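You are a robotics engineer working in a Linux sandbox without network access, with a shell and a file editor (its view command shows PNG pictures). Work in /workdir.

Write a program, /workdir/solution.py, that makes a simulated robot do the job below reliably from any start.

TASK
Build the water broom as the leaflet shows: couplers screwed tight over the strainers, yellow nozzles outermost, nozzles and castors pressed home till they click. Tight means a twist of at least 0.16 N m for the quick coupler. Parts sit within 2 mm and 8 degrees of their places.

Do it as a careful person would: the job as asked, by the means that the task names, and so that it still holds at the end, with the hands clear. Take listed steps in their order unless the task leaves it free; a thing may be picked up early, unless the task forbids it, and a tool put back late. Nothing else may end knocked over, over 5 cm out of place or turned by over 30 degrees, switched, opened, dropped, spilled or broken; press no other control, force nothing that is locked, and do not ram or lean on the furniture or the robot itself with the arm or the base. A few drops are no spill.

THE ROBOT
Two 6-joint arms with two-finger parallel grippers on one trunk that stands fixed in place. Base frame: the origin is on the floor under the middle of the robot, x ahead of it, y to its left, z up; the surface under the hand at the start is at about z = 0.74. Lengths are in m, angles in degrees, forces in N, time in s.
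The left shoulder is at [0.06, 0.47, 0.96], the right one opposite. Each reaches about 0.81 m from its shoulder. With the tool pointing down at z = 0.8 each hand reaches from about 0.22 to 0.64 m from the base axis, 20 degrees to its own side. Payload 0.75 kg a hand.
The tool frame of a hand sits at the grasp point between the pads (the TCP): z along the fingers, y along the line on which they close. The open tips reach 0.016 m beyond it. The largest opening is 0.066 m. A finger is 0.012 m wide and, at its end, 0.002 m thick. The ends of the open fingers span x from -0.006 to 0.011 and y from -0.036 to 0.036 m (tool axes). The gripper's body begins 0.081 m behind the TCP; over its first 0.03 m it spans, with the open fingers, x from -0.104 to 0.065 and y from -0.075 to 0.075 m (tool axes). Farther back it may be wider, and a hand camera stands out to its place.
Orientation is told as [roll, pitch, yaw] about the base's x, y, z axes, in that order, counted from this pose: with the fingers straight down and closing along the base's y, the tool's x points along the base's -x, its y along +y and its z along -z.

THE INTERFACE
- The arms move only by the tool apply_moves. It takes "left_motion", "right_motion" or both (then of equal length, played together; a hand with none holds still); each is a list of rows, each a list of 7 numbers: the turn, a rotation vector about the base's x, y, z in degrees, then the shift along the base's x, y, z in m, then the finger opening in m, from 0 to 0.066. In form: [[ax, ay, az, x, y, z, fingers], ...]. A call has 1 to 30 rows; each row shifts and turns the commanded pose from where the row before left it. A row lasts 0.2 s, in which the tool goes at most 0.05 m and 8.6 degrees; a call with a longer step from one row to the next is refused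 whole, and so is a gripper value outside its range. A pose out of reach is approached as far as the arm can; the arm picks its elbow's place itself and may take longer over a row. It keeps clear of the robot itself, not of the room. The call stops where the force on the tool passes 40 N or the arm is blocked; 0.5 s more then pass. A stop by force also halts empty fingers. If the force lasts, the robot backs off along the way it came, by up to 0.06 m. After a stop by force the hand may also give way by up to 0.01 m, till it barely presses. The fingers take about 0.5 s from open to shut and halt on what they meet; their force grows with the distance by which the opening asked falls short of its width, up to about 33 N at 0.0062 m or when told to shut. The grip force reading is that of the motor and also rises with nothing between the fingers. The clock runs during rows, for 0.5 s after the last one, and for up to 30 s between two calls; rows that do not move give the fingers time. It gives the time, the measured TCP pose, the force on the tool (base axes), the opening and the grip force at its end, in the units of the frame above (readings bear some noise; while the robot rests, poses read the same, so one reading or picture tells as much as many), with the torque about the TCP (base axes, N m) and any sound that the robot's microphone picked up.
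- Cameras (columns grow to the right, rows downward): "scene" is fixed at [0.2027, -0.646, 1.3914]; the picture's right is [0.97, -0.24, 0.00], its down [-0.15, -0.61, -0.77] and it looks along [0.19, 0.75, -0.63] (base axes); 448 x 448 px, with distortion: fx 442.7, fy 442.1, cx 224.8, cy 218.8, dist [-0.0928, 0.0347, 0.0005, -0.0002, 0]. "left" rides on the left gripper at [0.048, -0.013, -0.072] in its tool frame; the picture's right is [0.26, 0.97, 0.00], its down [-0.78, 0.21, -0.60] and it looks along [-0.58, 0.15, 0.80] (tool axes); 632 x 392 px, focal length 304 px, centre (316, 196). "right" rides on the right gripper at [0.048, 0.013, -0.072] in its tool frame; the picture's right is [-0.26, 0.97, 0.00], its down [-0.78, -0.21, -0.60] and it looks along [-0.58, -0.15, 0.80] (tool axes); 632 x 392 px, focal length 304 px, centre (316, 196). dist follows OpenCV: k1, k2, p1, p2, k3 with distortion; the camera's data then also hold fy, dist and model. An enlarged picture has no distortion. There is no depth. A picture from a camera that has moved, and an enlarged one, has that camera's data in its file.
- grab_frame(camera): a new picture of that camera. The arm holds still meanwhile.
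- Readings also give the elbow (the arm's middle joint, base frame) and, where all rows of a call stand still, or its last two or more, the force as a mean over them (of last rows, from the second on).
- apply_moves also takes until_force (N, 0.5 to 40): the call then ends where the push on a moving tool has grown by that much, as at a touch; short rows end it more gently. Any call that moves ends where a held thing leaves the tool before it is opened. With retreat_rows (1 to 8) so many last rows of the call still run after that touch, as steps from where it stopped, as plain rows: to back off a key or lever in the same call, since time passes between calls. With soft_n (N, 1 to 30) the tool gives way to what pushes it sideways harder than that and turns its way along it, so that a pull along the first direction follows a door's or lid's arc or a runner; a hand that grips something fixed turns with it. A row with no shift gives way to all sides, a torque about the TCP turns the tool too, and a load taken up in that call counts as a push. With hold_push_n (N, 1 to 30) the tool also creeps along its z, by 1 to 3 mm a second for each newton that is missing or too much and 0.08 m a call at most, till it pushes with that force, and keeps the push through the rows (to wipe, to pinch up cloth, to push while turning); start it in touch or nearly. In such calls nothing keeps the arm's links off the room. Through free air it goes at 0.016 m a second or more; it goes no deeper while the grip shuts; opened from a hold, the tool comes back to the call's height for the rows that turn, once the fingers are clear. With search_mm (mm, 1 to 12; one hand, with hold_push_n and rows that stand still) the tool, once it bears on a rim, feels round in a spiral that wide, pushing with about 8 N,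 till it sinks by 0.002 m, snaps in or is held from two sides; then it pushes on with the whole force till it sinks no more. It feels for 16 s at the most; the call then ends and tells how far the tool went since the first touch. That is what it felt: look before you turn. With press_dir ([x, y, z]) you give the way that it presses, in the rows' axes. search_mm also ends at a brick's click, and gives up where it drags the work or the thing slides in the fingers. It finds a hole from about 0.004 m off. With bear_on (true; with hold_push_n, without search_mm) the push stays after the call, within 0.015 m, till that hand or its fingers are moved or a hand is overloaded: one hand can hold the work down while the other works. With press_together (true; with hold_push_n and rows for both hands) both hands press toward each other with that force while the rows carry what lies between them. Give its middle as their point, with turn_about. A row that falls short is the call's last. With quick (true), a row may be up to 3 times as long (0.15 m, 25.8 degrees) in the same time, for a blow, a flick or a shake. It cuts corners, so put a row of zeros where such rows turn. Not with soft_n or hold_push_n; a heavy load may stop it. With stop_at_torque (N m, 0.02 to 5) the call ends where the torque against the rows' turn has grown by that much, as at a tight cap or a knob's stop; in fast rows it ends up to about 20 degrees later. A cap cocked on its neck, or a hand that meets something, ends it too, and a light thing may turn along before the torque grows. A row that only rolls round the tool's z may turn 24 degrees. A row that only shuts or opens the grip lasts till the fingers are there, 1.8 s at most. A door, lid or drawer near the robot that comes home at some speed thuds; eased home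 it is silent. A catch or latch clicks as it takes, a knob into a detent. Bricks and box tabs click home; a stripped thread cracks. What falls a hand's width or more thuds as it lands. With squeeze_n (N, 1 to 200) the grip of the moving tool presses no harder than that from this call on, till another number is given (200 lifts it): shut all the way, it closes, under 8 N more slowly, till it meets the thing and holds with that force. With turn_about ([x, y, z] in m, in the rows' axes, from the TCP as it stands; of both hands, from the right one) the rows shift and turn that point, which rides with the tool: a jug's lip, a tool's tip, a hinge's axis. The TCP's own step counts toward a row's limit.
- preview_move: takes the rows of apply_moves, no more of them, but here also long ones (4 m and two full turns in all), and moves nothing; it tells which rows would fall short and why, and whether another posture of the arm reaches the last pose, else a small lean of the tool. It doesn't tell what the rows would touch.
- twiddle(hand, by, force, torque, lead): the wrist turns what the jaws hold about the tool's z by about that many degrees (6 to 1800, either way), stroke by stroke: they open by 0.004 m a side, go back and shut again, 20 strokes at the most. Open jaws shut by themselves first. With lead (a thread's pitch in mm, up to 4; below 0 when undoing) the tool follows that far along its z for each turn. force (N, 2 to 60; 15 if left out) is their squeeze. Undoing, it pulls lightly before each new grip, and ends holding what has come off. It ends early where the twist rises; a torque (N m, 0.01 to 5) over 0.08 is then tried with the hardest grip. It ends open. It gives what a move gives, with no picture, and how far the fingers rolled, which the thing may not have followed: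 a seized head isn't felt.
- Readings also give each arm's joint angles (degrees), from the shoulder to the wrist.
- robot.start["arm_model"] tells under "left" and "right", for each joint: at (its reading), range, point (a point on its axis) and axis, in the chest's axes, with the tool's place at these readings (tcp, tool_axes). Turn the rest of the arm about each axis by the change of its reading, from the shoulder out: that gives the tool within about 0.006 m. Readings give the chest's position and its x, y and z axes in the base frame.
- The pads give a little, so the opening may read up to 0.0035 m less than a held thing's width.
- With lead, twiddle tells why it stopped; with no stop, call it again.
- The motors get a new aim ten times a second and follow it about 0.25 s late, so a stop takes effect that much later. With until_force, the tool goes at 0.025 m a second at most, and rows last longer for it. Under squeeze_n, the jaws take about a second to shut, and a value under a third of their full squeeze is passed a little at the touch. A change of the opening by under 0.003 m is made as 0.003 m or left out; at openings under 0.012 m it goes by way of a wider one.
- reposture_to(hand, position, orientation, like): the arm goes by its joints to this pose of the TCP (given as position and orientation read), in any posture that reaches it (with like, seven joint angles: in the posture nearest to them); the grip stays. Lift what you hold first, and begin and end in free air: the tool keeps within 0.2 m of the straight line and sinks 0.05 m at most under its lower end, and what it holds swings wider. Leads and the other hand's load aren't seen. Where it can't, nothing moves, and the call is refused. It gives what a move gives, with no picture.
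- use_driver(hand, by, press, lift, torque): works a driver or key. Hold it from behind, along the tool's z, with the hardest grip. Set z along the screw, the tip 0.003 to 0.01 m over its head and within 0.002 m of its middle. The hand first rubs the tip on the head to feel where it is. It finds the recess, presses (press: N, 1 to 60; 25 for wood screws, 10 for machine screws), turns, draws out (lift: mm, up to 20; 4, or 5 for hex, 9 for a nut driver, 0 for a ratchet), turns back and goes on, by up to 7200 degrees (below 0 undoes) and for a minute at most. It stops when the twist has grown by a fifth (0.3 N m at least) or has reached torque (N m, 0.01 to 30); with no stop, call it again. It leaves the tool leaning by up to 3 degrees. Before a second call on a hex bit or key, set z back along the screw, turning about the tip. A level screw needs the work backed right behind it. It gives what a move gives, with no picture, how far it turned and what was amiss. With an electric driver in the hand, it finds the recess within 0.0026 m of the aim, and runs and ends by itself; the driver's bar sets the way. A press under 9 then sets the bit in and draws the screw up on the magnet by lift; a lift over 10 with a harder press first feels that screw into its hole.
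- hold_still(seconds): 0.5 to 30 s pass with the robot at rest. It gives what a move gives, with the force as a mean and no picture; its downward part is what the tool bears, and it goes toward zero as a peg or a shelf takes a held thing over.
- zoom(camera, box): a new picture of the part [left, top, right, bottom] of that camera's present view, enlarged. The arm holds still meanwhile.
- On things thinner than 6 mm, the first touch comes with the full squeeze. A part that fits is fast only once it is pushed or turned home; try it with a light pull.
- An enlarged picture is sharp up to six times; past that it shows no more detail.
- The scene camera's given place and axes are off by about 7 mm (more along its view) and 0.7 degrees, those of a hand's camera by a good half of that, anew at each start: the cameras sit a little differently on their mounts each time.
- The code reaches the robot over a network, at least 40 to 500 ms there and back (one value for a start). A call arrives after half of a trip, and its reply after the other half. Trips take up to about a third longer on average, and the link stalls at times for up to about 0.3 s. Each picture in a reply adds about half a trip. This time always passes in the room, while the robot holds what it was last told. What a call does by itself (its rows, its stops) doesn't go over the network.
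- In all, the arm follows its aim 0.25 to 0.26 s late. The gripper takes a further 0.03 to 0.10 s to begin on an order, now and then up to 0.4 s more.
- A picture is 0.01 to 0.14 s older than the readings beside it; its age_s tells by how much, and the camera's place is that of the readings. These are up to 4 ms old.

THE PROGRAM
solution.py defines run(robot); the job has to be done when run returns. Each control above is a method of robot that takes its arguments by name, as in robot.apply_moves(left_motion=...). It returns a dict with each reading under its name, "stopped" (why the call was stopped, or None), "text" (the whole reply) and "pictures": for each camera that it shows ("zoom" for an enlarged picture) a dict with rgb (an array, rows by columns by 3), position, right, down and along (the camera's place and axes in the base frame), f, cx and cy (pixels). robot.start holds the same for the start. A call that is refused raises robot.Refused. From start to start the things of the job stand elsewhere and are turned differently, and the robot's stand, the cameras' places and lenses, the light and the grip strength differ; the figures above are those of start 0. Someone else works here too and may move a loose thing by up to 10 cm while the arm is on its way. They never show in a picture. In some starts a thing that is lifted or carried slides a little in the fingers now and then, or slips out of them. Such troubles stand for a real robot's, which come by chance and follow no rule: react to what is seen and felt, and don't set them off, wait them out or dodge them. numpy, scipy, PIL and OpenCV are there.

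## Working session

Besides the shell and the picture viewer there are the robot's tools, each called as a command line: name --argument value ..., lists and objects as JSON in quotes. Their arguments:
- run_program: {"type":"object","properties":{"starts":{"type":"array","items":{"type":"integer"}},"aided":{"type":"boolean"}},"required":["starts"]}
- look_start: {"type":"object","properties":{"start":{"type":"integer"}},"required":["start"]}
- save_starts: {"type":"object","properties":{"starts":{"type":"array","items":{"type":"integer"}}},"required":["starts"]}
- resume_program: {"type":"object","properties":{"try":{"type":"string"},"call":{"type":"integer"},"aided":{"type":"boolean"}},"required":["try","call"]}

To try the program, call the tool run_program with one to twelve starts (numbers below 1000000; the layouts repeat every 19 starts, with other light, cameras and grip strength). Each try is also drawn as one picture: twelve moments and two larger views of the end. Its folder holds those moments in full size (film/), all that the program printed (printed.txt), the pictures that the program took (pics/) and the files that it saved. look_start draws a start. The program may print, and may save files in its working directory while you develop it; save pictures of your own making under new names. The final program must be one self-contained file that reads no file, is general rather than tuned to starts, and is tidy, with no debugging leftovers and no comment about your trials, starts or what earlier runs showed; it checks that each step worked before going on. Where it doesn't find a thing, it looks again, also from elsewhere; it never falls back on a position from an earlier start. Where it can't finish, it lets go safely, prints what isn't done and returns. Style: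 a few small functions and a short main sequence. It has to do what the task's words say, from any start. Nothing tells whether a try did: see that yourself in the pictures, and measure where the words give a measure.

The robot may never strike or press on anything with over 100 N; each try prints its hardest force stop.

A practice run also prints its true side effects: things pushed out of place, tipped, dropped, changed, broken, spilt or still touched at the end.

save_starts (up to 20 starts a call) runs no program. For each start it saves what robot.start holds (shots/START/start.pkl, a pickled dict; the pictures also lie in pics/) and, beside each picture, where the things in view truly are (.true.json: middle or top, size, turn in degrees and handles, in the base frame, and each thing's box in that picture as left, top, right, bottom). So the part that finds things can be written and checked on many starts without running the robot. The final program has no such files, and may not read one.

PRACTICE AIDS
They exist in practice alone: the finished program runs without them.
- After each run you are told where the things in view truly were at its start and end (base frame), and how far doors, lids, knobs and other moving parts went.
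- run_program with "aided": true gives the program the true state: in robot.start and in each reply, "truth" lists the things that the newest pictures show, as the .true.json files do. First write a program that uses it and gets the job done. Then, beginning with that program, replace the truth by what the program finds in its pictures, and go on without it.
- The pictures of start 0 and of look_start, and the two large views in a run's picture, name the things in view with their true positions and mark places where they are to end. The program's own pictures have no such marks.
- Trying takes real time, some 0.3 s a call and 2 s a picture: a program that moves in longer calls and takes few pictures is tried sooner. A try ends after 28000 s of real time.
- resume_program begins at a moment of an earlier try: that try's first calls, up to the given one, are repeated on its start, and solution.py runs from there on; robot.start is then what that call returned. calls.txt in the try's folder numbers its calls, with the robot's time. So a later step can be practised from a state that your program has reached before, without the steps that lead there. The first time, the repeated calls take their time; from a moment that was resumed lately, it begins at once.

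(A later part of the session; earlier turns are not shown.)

View /workdir/v/a.png

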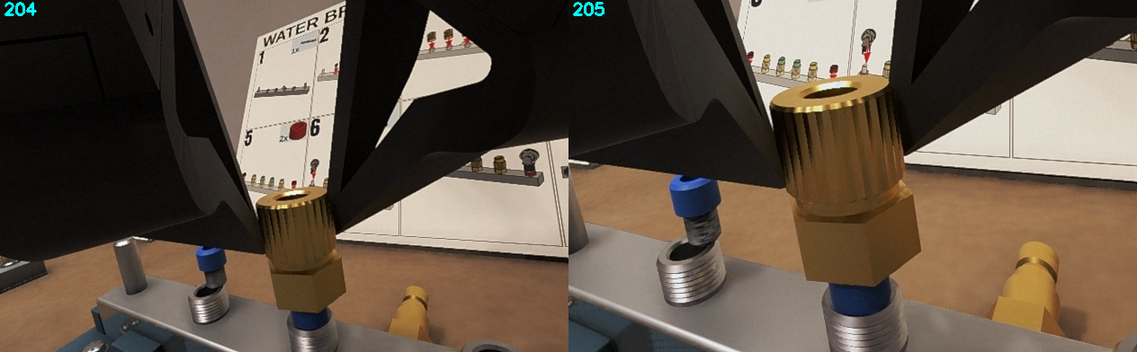

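```bash
cd /workdir && wc -l *.py | tail -50 && cat geo.py models.py
```

```text
    17 an2.py
    17 an3.py
    20 an4.py
    21 an5.py
    18 an6.py
    14 an7.py
    16 an8.py
   201 arm.py
    33 ba.py
    44 barcal.py
    29 barcal2.py
    40 barcal3.py
     7 build.py
    58 dev.py
    34 e1.py
    16 e2.py
    20 e3.py
    19 e4.py
    17 e5.py
    28 fing.py
   286 geo.py
    22 lib0.py
    71 lib1.py
   115 models.py
    42 mont.py
    16 ov1.py
    60 partcal.py
    10 partcal2.py
    21 partcal3.py
   194 plan.py
    42 rec.py
    29 reg1.py
    25 reg2.py
   184 scene.py
    75 see.py
    13 show.py
  1293 solution.py
    16 t1.py
    23 t2.py
    17 t3.py
    13 t4.py
    17 t5.py
    33 t6.py
    37 t7.py
    17 t8.py
    18 t9.py
    75 task.py
    22 top.py
   107 work.py
  3584 total
import collections
import functools
import itertools

import cv2
import numpy as np
from scipy.spatial import ConvexHull
from scipy.spatial.transform import Rotation

MM = 1e-3
DEG = np.pi / 180
EX, EY, UP = np.eye(3)


# ---------------------------------------------------------------- rigid poses (4 x 4 matrices)

def unit(v):
    return v / np.maximum(np.linalg.norm(v, axis=-1, keepdims=True), 1e-12)


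def turn(rotvec):
    return cv2.Rodrigues(np.asarray(rotvec, float))[0]


def rotvec(R):
    return Rotation.from_matrix(R).as_rotvec()


def angle(a, b):
    return np.arccos(np.clip(np.dot(unit(a), unit(b)), -1, 1))


def pose(p=(0, 0, 0), R=np.eye(3)):
    T = np.eye(4)
    T[:3, :3], T[:3, 3] = R, p
    return T


def inv(T):
    return pose(-T[:3, :3].T @ T[:3, 3], T[:3, :3].T)


def apply(T, pts):
    return np.asarray(pts) @ T[:3, :3].T + T[:3, 3]


def shifted(T, d):
    return pose(T[:3, 3] + d, T[:3, :3])


def nudged(T, x):
    """T turned by x[:3] about its own origin and shifted by x[3:], both in the outer axes."""
    return pose(T[:3, 3] + x[3:], turn(x[:3]) @ T[:3, :3])


def gap(A, B):
    """The nudge that takes B to A."""
    return np.r_[rotvec(A[:3, :3] @ B[:3, :3].T), A[:3, 3] - B[:3, 3]]


def about(point, rv):
    """The rotation rv about a point."""
    R = turn(rv)
    return pose(point - R @ point, R)


def frame(p, z, x=EX):
    """A pose at p with the given z axis and its x axis as near x as can be."""
    z = unit(np.asarray(z, float))
    y = np.cross(z, x)
    y = unit(y if np.linalg.norm(y) > 1e-3 else np.cross(z, EY))
    return pose(p, np.c_[np.cross(y, z), y, z])


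def heading(a):
    return np.array([np.cos(a), np.sin(a), 0.0])


# ---------------------------------------------------------------- shapes

def circle(r, z, n=24, at=(0, 0), phase=0.0):
    a = phase + np.arange(n) * 2 * np.pi / n
    return np.c_[at[0] + r * np.cos(a), at[1] + r * np.sin(a), np.full(n, z)]


class Shape:
    """Convex solids, and the edges by which they are known in a picture. Built in mm, kept in m."""

    def __init__(self, step=1.5):
        self.step = step
        self.solids, self.corners, self.tubes = [], [], []
        self.pts, self.dirs = np.zeros((0, 3)), np.zeros((0, 3))

    def solid(self, corners):
        corners = np.asarray(corners, float) * MM
        self.solids.append(np.unique(ConvexHull(corners).equations.round(7), axis=0))
        self.corners.append(corners)
        return self

    def mark(self, pts, dirs):
        self.pts, self.dirs = np.r_[self.pts, pts * MM], np.r_[self.dirs, unit(dirs)]
        return self

    def line(self, a, b, n=None):
        a, b = np.array(a, float), np.array(b, float)
        n = n or max(2, round(np.linalg.norm(b - a) / self.step))
        return self.mark(a + np.outer((np.arange(n) + 0.5) / n, b - a), np.tile(b - a, (n, 1)))

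    def ring(self, r, z, at=(0, 0), T=np.eye(4)):
        n = max(16, round(2 * np.pi * r / self.step))
        return self.mark(apply(T, circle(r, z, n, at)), circle(1, 0, n, phase=np.pi / 2) @ T[:3, :3].T)

    def lathe(self, profile, rings=(), at=(0, 0), T=np.eye(4)):
        """A convex turned solid with the profile [(r, z), ...]; rings are the (r, z) of its sharp edges."""
        self.solid(apply(T, np.vstack([circle(r, z, 20, at) for r, z in profile])))
        for (r0, z0), (r1, z1) in zip(profile, profile[1:]):
            if r0 == r1:
                self.tubes.append((*apply(T, [(*at, z0), (*at, z1)]) * MM, r0 * MM))
        for r, z in rings:
            self.ring(r, z, at, T)
        return self

    def prism(self, bottom, top, rims=(0, 1), sides=True):
        bottom, top = np.array(bottom, float), np.array(top, float)
        self.solid(np.r_[bottom, top])
        for i in range(len(top)):
            for k in rims:
                self.line((bottom, top)[k][i - 1], (bottom, top)[k][i])
            if sides:
                self.line(bottom[i], top[i])
        return self

    def box(self, xs, ys, zs, **kw):
        plan = [(xs[0], ys[0]), (xs[1], ys[0]), (xs[1], ys[1]), (xs[0], ys[1])]
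        return self.prism(*([(*c, z) for c in plan] for z in zs), **kw)

    def edges(self, eye):
        """Points and directions of the sharp edges and of the outlines seen from eye."""
        pts, dirs = [self.pts], [self.dirs]
        for a, b, r in self.tubes:
            axis, n = unit(b - a), max(2, round(np.linalg.norm(b - a) / MM / self.step))
            out = eye - a - axis * ((eye - a) @ axis)
            cos = r / max(np.linalg.norm(out), 1e-9)
            if cos < 0.9:
                for side in (-1, 1):
                    rim = r * (cos * unit(out) + side * np.sqrt(1 - cos * cos) * np.cross(axis, unit(out)))
                    pts.append(a + rim + np.outer((np.arange(n) + 0.5) / n, b - a))
                    dirs.append(np.tile(axis, (n, 1)))
        return np.vstack(pts), np.vstack(dirs)

    def hides(self, pts, eye, grow=-0.1 * MM):
        """Which points lie behind a solid, seen from eye."""
        hidden = np.zeros(len(pts), bool)
        for planes in self.solids:
            start = planes[:, :3] @ eye + planes[:, 3] - grow
            rate = (pts - eye) @ planes[:, :3].T
            t = -start / np.where(np.abs(rate) < 1e-12, 1e-12, rate)
            enter = np.where(rate < 0, t, 0).max(1)
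            hidden |= enter < np.where(rate >= 0, t, 1).min(1).clip(None, 1)
        return hidden

    def distance(self, pts):
        """Roughly how far each point is from the shape; below 0 inside."""
        return np.min([(pts @ p[:, :3].T + p[:, 3]).max(1) for p in self.solids], axis=0)


# ---------------------------------------------------------------- pictures and edge fitting

class Picture:
    """A pinhole picture; its camera frame has x to the right, y down and z along the view."""

    def __init__(self, data):
        self.rgb, self.f, self.centre = np.asarray(data["rgb"]), data["f"], np.array([data["cx"], data["cy"]]) - 0.5
        axes = Rotation.from_matrix(np.c_[data["right"], data["down"], data["along"]]).as_matrix()
        self.read = pose(data["position"], axes)
        self.size = np.array(self.rgb.shape[1::-1])
        self.smooth = cv2.GaussianBlur(self.rgb.astype(np.float32), (0, 0), 0.8)
        self.nearest = None

    def project(self, pts):
        return self.centre + self.f * pts[..., :2] / np.maximum(pts[..., 2:], 1e-3)

    def ray(self, uv):
        uv = (np.asarray(uv, float) - self.centre) / self.f
        return np.concatenate([uv, np.ones_like(uv[..., :1])], -1)

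    def inside(self, uv, border=3):
        return ((uv > border) & (uv < self.size - 1 - border)).all(-1)

    def sample(self, uv, image=None):
        flat = uv.reshape(len(uv), -1, 2).astype(np.float32)
        out = cv2.remap(self.smooth if image is None else image, flat, None, cv2.INTER_LINEAR,
                        borderMode=cv2.BORDER_REPLICATE)
        return out.reshape(uv.shape[:-1] + out.shape[2:])

    def nearest_edges(self):
        """For eight directions and every pixel, the nearest edge pixel of about that direction."""
        if self.nearest is None:
            gx, gy = (cv2.Sobel(np.sqrt(self.smooth + 8) * 20, cv2.CV_32F, *d) for d in ((1, 0), (0, 1)))
            best = np.argmax(gx * gx + gy * gy, 2)[..., None]
            gx, gy = (np.take_along_axis(g, best, 2)[..., 0] for g in (gx, gy))
            edge = cv2.Canny(gx.astype(np.int16), gy.astype(np.int16), 20, 40, L2gradient=True) > 0
            way = np.arctan2(gy, gx) * 8 / np.pi
            self.nearest = np.full((8, *edge.shape, 2), -999, np.int16)
            for k in range(8):
                mask = edge & (np.abs((way - k + 4) % 8 - 4) < 0.9)
                if mask.any():
                    labels = cv2.distanceTransformWithLabels((~mask).astype(np.uint8), cv2.DIST_L2, 3,
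                                                             labelType=cv2.DIST_LABEL_PIXEL)[1]
                    self.nearest[k] = np.argwhere(mask)[:, ::-1][labels - 1]
        return self.nearest


class Trace:
    """The visible edge points of posed shapes in one picture, and how they move with a nudge about pivot."""

    def __init__(self, pic, things, pivot, screens=(), spacing=3.0):
        pts, dirs, steps = [], [], []
        for shape, T in things:
            p, d = shape.edges(inv(T)[:3, 3])
            pts.append(apply(T, p))
            dirs.append(d @ T[:3, :3].T)
            steps.append(np.full(len(p), shape.step * MM))
        pts, dirs, steps = np.vstack(pts), np.vstack(dirs), np.concatenate(steps)
        uv = pic.project(pts)
        along = pic.project(pts + dirs * steps[:, None]) - uv
        dense = np.cumsum(np.minimum(np.linalg.norm(along, axis=1) / spacing, 1)) // 1
        keep = np.flatnonzero((np.diff(dense, prepend=0) > 0) & pic.inside(uv) & (pts[:, 2] > 0.02))
        for shape, T, grow in [(*t, -0.1 * MM) for t in things] + list(screens):
            keep = keep[~shape.hides(apply(inv(T), pts[keep]), inv(T)[:3, 3], grow)]
        self.pic, self.pts, self.uv = pic, pts[keep], uv[keep]
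        self.along = unit(along[keep])
        self.normal = self.along[:, ::-1] * [-1, 1]
        moves = np.concatenate([np.cross(np.eye(3)[:, None], self.pts - pivot),
                                np.broadcast_to(np.eye(3)[:, None], (3, len(keep), 3))])
        depth = self.pts[:, 2:]
        self.flow = (pic.f * (moves[..., :2] - moves[..., 2:] * self.pts[:, :2] / depth) / depth).transpose(1, 2, 0)
        self.rate = np.einsum("nc,nck->nk", self.normal, self.flow)

    def chamfer(self, xs):
        """For a batch of nudges: the way across to the nearest like edge, and the distance to it."""
        uv = self.uv + np.einsum("nck,mk->mnc", self.flow, xs, optimize=True)
        cell = np.clip(np.rint(uv).astype(int), 0, self.pic.size - 1)
        way = np.rint(np.arctan2(self.normal[:, 1], self.normal[:, 0]) * 8 / np.pi).astype(int) % 8
        d = self.pic.nearest_edges()[way, cell[..., 1], cell[..., 0]] - uv
        return (d * self.normal).sum(2), np.sqrt((d * d).sum(2))

    def peaks(self, reach):
        """Places and strengths of the edges that cross each point's normal within reach pixels."""
        offsets = np.arange(-reach - 2, reach + 3)
        strip = (self.uv[:, None, None] + offsets[:, None, None] * self.normal[:, None, None]
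                 + np.array([-1.5, 0, 1.5])[:, None] * self.along[:, None, None])
        colour = np.sqrt(self.pic.sample(strip) + 8).mean(2) * 20
        slope = np.linalg.norm(colour[:, 2:] - colour[:, :-2], axis=2) / 2
        before, mid, after = slope[:, :-2], slope[:, 1:-1], slope[:, 2:]
        fine = (after - before) / np.maximum(2 * (2 * mid - before - after), 1e-6)
        return offsets[2:-2] + fine.clip(-0.5, 0.5), ((mid >= before) & (mid > after)) * mid ** 2 / (mid ** 2 + 30)


def search(trace, spread, tries=120):
    """The nudge within about spread (a 6 x k matrix of standard deviations) that lays the trace on edges."""
    rate = trace.rate @ spread
    z = np.random.default_rng(0).normal(size=(tries, spread.shape[1]))
    z[0] = 0
    for sigma in (8, 8, 6, 5, 4, 3, 3, 2, 2, 1.5):
        across, far = trace.chamfer(z @ spread.T)
        w = 0.05 / sigma ** 2 / (1 + (far / sigma) ** 2) ** 2
        H = (w[:, None] * rate.T) @ rate + np.eye(z.shape[1])
        z += np.linalg.solve(H, ((w * across) @ rate - z)[..., None])[..., 0]
    far = trace.chamfer(z @ spread.T)[1]
    return spread @ z[np.argmax(np.exp(-far ** 2 / 4.5).sum(1) - 0.004 * len(rate) * (z * z).sum(1))]


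def polish(traces, spread, so_far, reach):
    """Sub-pixel fit. Gives the nudge, the share of points that found an edge, and the fit's information."""
    rate = np.vstack([t.rate for t in traces])
    places, strength = (np.vstack(v) for v in zip(*(t.peaks(reach) for t in traces)))
    A, z0, z = rate @ spread, np.linalg.pinv(spread) @ so_far, np.zeros(spread.shape[1])
    for sigma in np.geomspace(reach / 2, 0.8, 8):
        miss = places - (A @ z)[:, None]
        like = strength * np.exp(-0.5 * (miss / sigma) ** 2)
        share = like / (like.sum(1, keepdims=True) + 0.15)
        w = share.sum(1) * 0.2 / sigma ** 2
        z += np.linalg.solve((A.T * w) @ A + np.eye(len(z)), A.T @ (share * miss).sum(1) * 0.2 / sigma ** 2 - z - z0)
    found = (strength * (np.abs(places - (A @ z)[:, None]) < 1.5)).max(1)
    return spread @ z, found.mean(), (rate.T * w) @ rate
from geo import *


# ---------------------------------------------------------------- the things, in mm; a part's z is up when it is fitted

def chamfered(r, z0, z1, c0, c1):
    return [(r - c0, z0), (r, z0 + c0), (r, z1 - c1), (r - c1, z1)]


def strainer_shape():
    head = chamfered(6.7, 11, 20.2, 0.2, 1)
    return Shape(0.7).lathe([(4.7, 0), (4.7, 11)], [(4.7, 0)]).lathe(head, [*head[1:], (3.45, 20.2)])


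def coupler_shape():
    shape = Shape(0.9).prism(circle(14, 0, 6), circle(14, 12.85, 6)).ring(9.1, 0)
    shape.lathe([(10.9, 12.85), (10.9, 16.75)], [(10.9, 12.85)])
    return shape.lathe([(12.85, 16.75), (12.85, 34.8), (12.2, 35.5)], [(12.85, 16.75), (12.2, 35.5), (6.85, 35.5)])


def nozzle_shape():
    plug, head = [(4.3, 0), (5.5, 1.2), (5.5, 13)], chamfered(10.5, 13, 26.15, 0.85, 1)
    return Shape(0.8).lathe(plug, [*plug, (5.5, 5.15), (5.5, 8.2)]).lathe(head, [*head, (8.3, 26.15)])


def spacer_shape():
    body = [(10.9, 0), (10.9, 13.7)]
    return Shape(0.8).lathe(body, [*body, (6.37, 0), (6.37, 13.7)])


def castor_shape():
    shape = Shape(1.2).lathe([(10.9, 0), (10.9, 21.2)], [(10.9, 0), (7.05, 0)])
    shape.lathe([(12.4, 21.2), (12.4, 25.3)], [(12.4, 21.2)])
    tyre = chamfered(19, -8.45, 8.45, 2.5, 2.5)
    shape.lathe(tyre, [*tyre[1:3], (12, -8.45), (12, 8.45)], T=pose((3, 0, 48.25), turn(EX * np.pi / 2)))
    shape.box((-10.95, 10.95), (-11.4, 11.4), (25.3, 27.3), rims=(0,), sides=False)
    cheek = [(-10.95, 27.3), (10.95, 27.3), (8.8, 50.5), (3, 55.8), (-2.8, 50.5)]
    for side in (-1, 1):
        shape.prism(*([(x, side * y, z) for x, z in cheek] for y in (8.45, 11.4)), rims=(1,), sides=False)
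    return shape


PORTS, PINS = (-84.3, -28.1, 28.1, 84.3), (-150, 150)
BAR_TOP, PORT_TOP, PIN_TOP = 33, 44.8, 65.9


def bench_shape():
    """The bar in its fixture and what stands round it. The origin is on the table under the bar's middle."""
    shape = Shape(1.5).box((-35.6, 36.4), (-189.7, 189.7), (0, 6.3))
    shape.box((-14.9, 14.9), (-168.7, 168.7), (6.3, BAR_TOP), rims=()).line((14.9, -168, BAR_TOP), (14.9, 168, BAR_TOP))
    for side in (-1, 1):
        shape.line((-14, side * 168.7, BAR_TOP), (14, side * 168.7, BAR_TOP))
        shape.box((-14.9, 14.9), (side * 170.5, side * 181.3), (6.3, 21.2))
        for front in (-1, 1):
            shape.box((front * 15.7, front * 26.1), (side * 104.5, side * 132), (6.3, 21.2))
    for y in PORTS:
        port = [(8.6, BAR_TOP), (8.6, PORT_TOP - 1.1), (8.3, PORT_TOP - 0.85)]
        shape.lathe(port, [port[0], (7.6, PORT_TOP), (5.15, PORT_TOP - 0.8)], (0, y))
    for y in PINS:
        pin = [(5.9, BAR_TOP), (5.9, PIN_TOP - 1.6), (4.45, PIN_TOP)]
        shape.lathe(pin, pin, (0, y))
    for side in (-1, 1):
        shape.box((-180.8, -88.7), (side * 33, side * 217), (0, 17))
        shape.lathe([(5, 17), (5, 29)], [(5, 17)], (-110.5, side * 194))
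        for y in (56, 102, 148, 194):
            shape.ring(5.3, 17, (-158.6, side * y))
    shape.box((-27, 17), (377, 421), (0, 20))
    return shape


def finger_section(opening, back):
    """The corners (x, y, z) of the cross-section of the +y finger so many mm behind its tip."""
    k, inner = min(back, 72) / 16, 0.515 * opening / MM - 0.1
    near, far, y0, y1 = 6 + 3.3 * k, -4.3 - 5 * k, inner + 1.25 * k, inner + 1.65 + 6.6 * k
    return np.array([(x, y, 16 - back) for x, y in ((near, y0), (far, y0), (far, y1), (near, y1))])


def fingers_shape(opening):
    shape = Shape(0.7)
    for side in (-1, 1):
        tip, mid, root = (finger_section(opening, back) * [1, side, 1] for back in (0, 16, 72))
        shape.solid(np.r_[tip, root + np.outer([1, 0, 0, 1], [4, 0, 0])]).line(tip[0], tip[3], 4).line(tip[0], tip[1], 12)
        shape.line(tip[1], mid[1], 20).line(tip[3], mid[3], 20)
    return shape


def surroundings_shape():
    """Room to stay out of: scrap dish, piston, valve, brass inlet and leaflets."""
    shape = Shape()
    for xs, ys, top in (((-212, -117), (310, 458), 28), ((-15, 5), (389, 409), 110), ((-110, 10), (465, 620), 150),
                        ((15, 60), (-10, 10), 32)):
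        shape.solid([(x, y, z) for x in xs for y in ys for z in (0, top)])
    return shape.solid([(x, y, z) for x, z in ((60, 0), (160, 280), (400, 0)) for y in (-300, 700)])


BODY = (((-30, -75, -115), (30, 75, -81)), ((28, -27, -98), (66, 27, -68)), ((-105, -25, -145), (-30, 25, -90)),
        ((-35, -40, -230), (35, 40, -115)))


BODY_CORNERS = np.array([corner for box in BODY for corner in itertools.product(*zip(*box))]) * MM


def hand_points(opening):
    """Points all over the gripper, in the tool's frame."""
    pts = []
    for back in (0, 2, 5, 9, 14, 20, 27, 35, 44, 54, 65, 76, 88):
        corners = finger_section(opening, back)
        for a, b in zip(corners, np.roll(corners, 1, 0)):
            row = np.linspace(a, b, int(np.linalg.norm(b - a) / (3 + back / 10)) + 2)[1:]
            pts += [row, row * [1, -1, 1]]
    for lo, hi in BODY:
        axes = [np.linspace(a, b, int((b - a) / 12) + 2) for a, b in zip(lo, hi)]
        block = np.stack(np.meshgrid(*axes), -1).reshape(-1, 3)
        pts.append(block[(np.isclose(block, lo) | np.isclose(block, hi)).any(1)])
    return np.vstack(pts) * MM
```

```bash
cd /workdir && cat see.py arm.py
```

```text
from models import *


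def spread(turning, shifting):
    return np.diag(np.r_[np.ones(3) * turning * DEG, np.ones(3) * shifting * MM])


def fit(pics, things, T, freedom, screens=(), rough=True, reaches=(6, 3)):
    """Fits things, posed relative to T in the camera's frame, to the pictures' edges.
    Gives the pose, the share of edge points that were found, their number, and the fit's information."""
    def traces(x):
        moved = nudged(T, x)
        found = [Trace(pic, [(s, moved @ A) for s, A in things], moved[:3, 3], screens) for pic in pics]
        return [t for t in found if len(t.uv) >= 10]

    x, share, information = np.zeros(6), 0.0, np.zeros((6, 6))
    for reach in [None] * rough + list(reaches):
        seen = traces(x)
        if not seen:
            return T, 0.0, 0, information
        if reach is None:
            x = search(seen[-1], freedom)
        else:
            step, share, information = polish(seen, freedom, x, reach)
            x = x + step
    return nudged(T, x), share, sum(len(t.uv) for t in seen), information


def find_mount(pic, told, opening):
    """Where the camera truly sits on the gripper, from its view of the fingertips."""
    fingers = [(fingers_shape(opening), np.eye(4))]
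    fits = [fit([pic], fingers, shifted(inv(told), np.array([dx, dy, 0]) * MM), spread(0.1, 3))
            for dx in (-4, 0, 4) for dy in (-4, 0, 4)]
    return inv(max(fits, key=lambda f: f[1])[0])


def likeliest(pic, camera, shape, poses, shifts, free, count, sigma=3.0):
    """Of the poses, each moved by each of the shifts, so many unlike ones that lie best on the picture's edges.
    free marks the pixels that the fingers do not hide."""
    found = []
    for T in poses:
        eye = apply(inv(T), camera[:3, 3])
        pts, dirs = shape.edges(eye)
        keep = np.arange(0, len(pts), len(pts) // 500 + 1)
        keep = keep[~shape.hides(pts[keep], eye)]
        seen = inv(camera) @ T
        pts, dirs = apply(seen, pts[keep]), dirs[keep] @ seen[:3, :3].T
        along = pic.project(pts + dirs * MM) - pic.project(pts)
        way = np.rint(np.arctan2(along[:, 0], -along[:, 1]) * 8 / np.pi).astype(int) % 8
        uv = pic.project(pts + (shifts @ camera[:3, :3])[:, None])
        u, v = np.moveaxis(np.clip(np.rint(uv).astype(int), 0, pic.size - 1), 2, 0)
        far = ((pic.nearest_edges()[way, v, u] - uv) ** 2).sum(2)
        score = ((np.exp(-far / (2 * sigma ** 2)) - 0.3) * (free[v, u] & pic.inside(uv))).mean(1)
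        found += [(score[k], shifted(T, shifts[k])) for k in np.argsort(-score)[:5 * count]]
    best = []
    for score, T in sorted(found, key=lambda f: -f[0]):
        if len(best) < count and all(np.abs(gap(T, B) / spread(25, 15).diagonal()).max() > 1 for B in best):
            best.append(T)
    return best


def outline(pic, solids, T, grow=0):
    """The pixels that convex solids, posed by T in the camera's frame, cover."""
    mask = np.zeros(pic.rgb.shape[:2], np.uint8)
    for corners in solids:
        pts = apply(T, corners)
        if pts[:, 2].max() > 0.01:
            hull = cv2.convexHull(np.rint(pic.project(pts).clip(-2e4, 2e4)).astype(np.int32))
            cv2.fillConvexPoly(mask, hull, 1)
    return cv2.dilate(mask, np.ones((2 * grow + 1,) * 2, np.uint8)) > 0


def grid(xs, ys, step):
    x, y = np.meshgrid(np.arange(*xs, step), np.arange(*ys, step))
    return np.c_[x.ravel(), y.ravel(), 0 * x.ravel()]
from see import *


# ---------------------------------------------------------------- the arms

UPPER_ARM, FOREARM, HAND = 0.306, 0.300, 0.1997
WIDE = 0.066
CRUISE = 0.125
JOINT_LOW, JOINT_HIGH = np.array([-120, -50, 27, -172, 6, -172]), np.array([120, 78, 160, 172, 122, 172])
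DOWN = np.diag([-1.0, 1, -1])
SLACK = np.array([0.3, 0.65, 0.4, 0.15, 0.15, 0.45]) * DEG
TRUNK, TRUNK_RADIUS = np.array([-0.05, 0, -0.18]), 0.165
FIRST_DOUBT = np.r_[np.array([1, 0.7, 0.9, 2.5, 2, 2.5, 0.4, 0.4, 1.2]) * DEG, 0.025, 0.025, 0.004, spread(0.6, 2).diagonal()]
JITTER = np.array([0.1, 0.12, 0.12, 0.1, 0.1, 0.15]) * DEG


def forward(q):
    """The tool's pose from the shoulder."""
    R = turn(UP * q[0]) @ turn(EY * q[1])
    elbow = UPPER_ARM * R[:, 2]
    R = R @ turn(EY * q[2])
    wrist = elbow + FOREARM * R[:, 2]
    R = R @ turn(UP * q[3]) @ turn(EY * q[4]) @ turn(UP * q[5])
    return pose(wrist + HAND * R[:, 2], R)


def inverse(T):
    """The joint angles for a tool pose, with the elbow up and the wrist bent forward."""
    v = T[:3, 3] - HAND * T[:3, 2]
    bend = np.arccos(np.clip((v @ v - UPPER_ARM ** 2 - FOREARM ** 2) / (2 * UPPER_ARM * FOREARM), -1, 1))
    lift = angle(v, UP) - np.arctan2(FOREARM * np.sin(bend), UPPER_ARM + FOREARM * np.cos(bend))
    waist = np.arctan2(v[1], v[0])
    R = (turn(UP * waist) @ turn(EY * (lift + bend))).T @ T[:3, :3]
    return np.array([waist, lift, bend, np.arctan2(R[1, 2], R[0, 2]), np.arccos(np.clip(R[2, 2], -1, 1)),
                     np.arctan2(R[2, 1], -R[2, 0])])


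def tool_axes(azimuth, tilt):
    """The tool leaning from straight down toward azimuth, with its camera underneath."""
    return turn(UP * azimuth) @ turn(-EY * tilt) @ DOWN


class Arm:
    """One arm. Its poses are in the bench's frame. What its camera sees of the bench teaches it where its shoulder
    is (root), how its joints and its hand are off their readings (offsets, bias), and what error is left just now."""

    def __init__(self, robot, hand):
        self.robot, self.hand = robot, hand
        self.side = 1 if hand == "left" else -1
        self.shoulder = np.array([0.06, 0.47 * self.side, 0.96])
        self.root, self.offsets, self.bias = pose(self.shoulder - UP * 0.74), np.zeros(6), np.eye(4)
        self.doubt, self.error, self.lag = np.diag(FIRST_DOUBT ** 2), np.zeros(6), np.zeros(6)
        self.opening, self.held, self.grip, self.parked = WIDE, None, None, False
        self.take_in(robot.start)
        self.aim = self.q
        first = Picture(robot.start["pictures"][hand])
        self.told_mount = inv(forward(self.q)) @ shifted(first.read, -self.shoulder)
        self.mount = find_mount(first, self.told_mount, self.width)

    def take_in(self, reply):
        axes = Rotation.from_euler("xyz", reply[self.hand + "_orientation"], degrees=True).as_matrix() @ DOWN
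        self.q = inverse(pose(reply[self.hand + "_position"] - self.shoulder, axes))
        self.width, self.reply = reply[self.hand + "_width"], reply

    @property
    def tool(self):
        return self.pose_at(self.q)

    @property
    def camera(self):
        return self.tool @ self.mount

    def pose_at(self, q):
        return nudged(self.root @ forward(q + self.offsets) @ self.bias, self.error)

    def joints(self, T):
        return inverse(inv(self.root) @ nudged(T, -self.error) @ inv(self.bias)) - self.offsets

    def jacobian(self):
        tool = self.tool
        return np.array([gap(self.pose_at(self.q + d * 1e-4), tool) / 1e-4 for d in np.eye(6)]).T

    def sensitivity(self):
        """How the tool moves with the offsets, the root and the bias."""
        tool, by_root = self.tool, np.eye(6)
        by_root[3:, :3] = np.cross(np.eye(3), tool[:3, 3] - self.root[:3, 3]).T
        return np.c_[self.jacobian(), by_root, np.kron(np.eye(2), tool[:3, :3])]

    def sway(self):
        """How far the tool may be from where it is reckoned to be."""
        J = self.sensitivity()
        return np.linalg.cholesky(J @ self.doubt @ J.T + spread(0.6, 2) ** 2)

    def learn(self, tool, information=None):
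        """Takes in where the tool was seen to be, by a Kalman step if the sighting's information is given."""
        self.error = np.zeros(6)
        if information is not None:
            J = self.sensitivity()
            noise = np.linalg.inv(information + np.eye(6)) + spread(0.5, 1.3) ** 2
            gain = self.doubt @ J.T @ np.linalg.inv(J @ self.doubt @ J.T + noise)
            step = gain @ gap(tool, self.tool)
            self.offsets, self.root = self.offsets + step[:6], nudged(self.root, step[6:12])
            self.bias = self.bias @ nudged(np.eye(4), step[12:])
            self.doubt = self.doubt - gain @ J @ self.doubt + np.diag(FIRST_DOUBT ** 2) * 1e-4
        self.error = gap(tool, self.tool)

    def bearing(self, point):
        return np.arctan2(*(point - self.root[:3, 3])[1::-1])

    def ease(self, T):
        """How many degrees the joints keep from their limits, a stretched elbow and a straight wrist at T,
        or how many mm the gripper keeps from the trunk, whichever is less."""
        q = self.joints(T) / DEG
        out, _, up = (apply(T, BODY_CORNERS) - self.root[:3, 3] - TRUNK).T
        return min(np.minimum(q - JOINT_LOW, JOINT_HIGH - q).min(), (np.hypot(out, up.clip(0)).min() - TRUNK_RADIUS) / MM)

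    def follow(self, path, rest=False, onward=False, **options):
        """Goes through path, a list of joint angles, or of finger openings to take up on the way. Each aim leads
        by the joint's slack the way it is moving; with rest it is taken back at the end, lest the joint creep on.
        With onward it counts from the last aim, which a hand that bears on something has not reached."""
        q, lag, aims = self.aim if onward else self.q, self.lag, []
        aim, rows = forward(q + lag), []
        for step in path:
            if np.ndim(step):
                lag, q = np.where(np.abs(step - q) > 0.01 * DEG, np.sign(step - q) * SLACK, lag), step
            else:
                self.opening = float(step)
            aims.append((q + lag, self.opening))
        if rest:
            aims, lag = aims + [aims[-1], aims[-1], (q, self.opening)], 0 * lag
        for angles, opening in aims:
            step, aim = gap(forward(angles), aim), forward(angles)
            n = int(max(np.linalg.norm(step[:3]) / (8.5 * DEG), np.linalg.norm(step[3:]) / 0.049)) + 1
            rows += [[*(step[:3] / DEG / n).tolist(), *(step[3:] / n).tolist(), opening]] * n
        self.aim, self.lag, self.parked = q, lag, False
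        for i in range(0, len(rows), 30):
            self.take_in(self.robot.apply_moves(**{self.hand + "_motion": rows[i:i + 30]}, **options))
            if self.reply["stopped"]:
                self.lag = 0 * lag
                return False
        return True

    def line(self, T, step=0.02, start=None):
        """A straight path to T."""
        start = self.tool if start is None else start
        way = gap(T, start)
        n = int(max(np.linalg.norm(way[:3]) / (7 * DEG), np.linalg.norm(way[3:]) / step)) + 1
        return [self.joints(nudged(start, way * k / n)) for k in range(1, n + 1)]

    def swing(self, q0, q1):
        """A path by the joints from q0 to q1."""
        poses = [forward(q) for q in np.linspace(q0, q1, 9)]
        steps = np.array([gap(a, b) for a, b in zip(poses[1:], poses)])
        n = int(8 * max(np.linalg.norm(steps[:, :3], axis=1).max() / (8 * DEG),
                        np.linalg.norm(steps[:, 3:], axis=1).max() / 0.04)) + 1
        return list(np.linspace(q0, q1, n + 1)[1:])

    def travel(self, T):
        """A path to T that rises over everything on the bench, crosses, and comes straight down."""
        body = hand_points(WIDE)[::3]

        def shortfall(pose_):
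            return max(0, CRUISE - apply(pose_, body)[:, 2].min()) + (0.02 if self.held else 0)

        up, over = (shifted(P, UP * shortfall(P)) for P in (self.tool, T))
        across = self.swing(self.joints(up), self.joints(over))
        for q in across[:-1]:
            P = self.pose_at(q)
            q[1] -= shortfall(P) / np.linalg.norm(P[:3, 3] - self.root[:3, 3])
        return self.line(up, 0.03) + across + self.line(T, 0.025, over)

    def correction(self, T, tolerance):
        """How far off T the tool is, in tolerances, and the joint angles that should do better. A big joint
        steps too coarsely for small errors, so it is left alone where the others can do without it."""
        miss, J, options = gap(T, self.tool) / tolerance, self.jacobian() / tolerance[:, None], []
        for big in np.ndindex(2, 2, 2):
            A = J * np.r_[big, 1, 1, 1]
            step = np.linalg.solve(A.T @ A + np.eye(6) / (8 * DEG) ** 2, A.T @ miss)
            options.append((np.sum((miss - A @ step) ** 2) + np.sum((A * JITTER) ** 2), self.q + step))
        return np.abs(miss).max(), min(options, key=lambda o: o[0])[1]

    def settle(self, T, tolerance, tries=5):
        for _ in range(tries):
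            miss, q = self.correction(T, tolerance)
            if miss < 1:
                return True
            self.follow([q], rest=True)
        return self.correction(T, tolerance)[0] < 1

    def picture(self):
        pic = Picture(self.robot.grab_frame(camera=self.hand)["pictures"][self.hand])
        self.q = inverse(shifted(pic.read @ inv(self.told_mount), -self.shoulder))
        return pic

    def enlarged(self, pic, point, radius):
        """An enlarged part of the present view pic, round a ball."""
        seen = apply(inv(self.camera), point)
        half = np.clip(radius * pic.f / max(seen[2], 0.02) / pic.size[1], 1 / 12, 1 / 2) * pic.size
        middle = np.clip(pic.project(seen), half, pic.size - half)
        box = [int(round(v)) for v in (*(middle - half), *(middle + half))]
        return Picture(self.robot.zoom(camera=self.hand, box=box)["pictures"]["zoom"])
```

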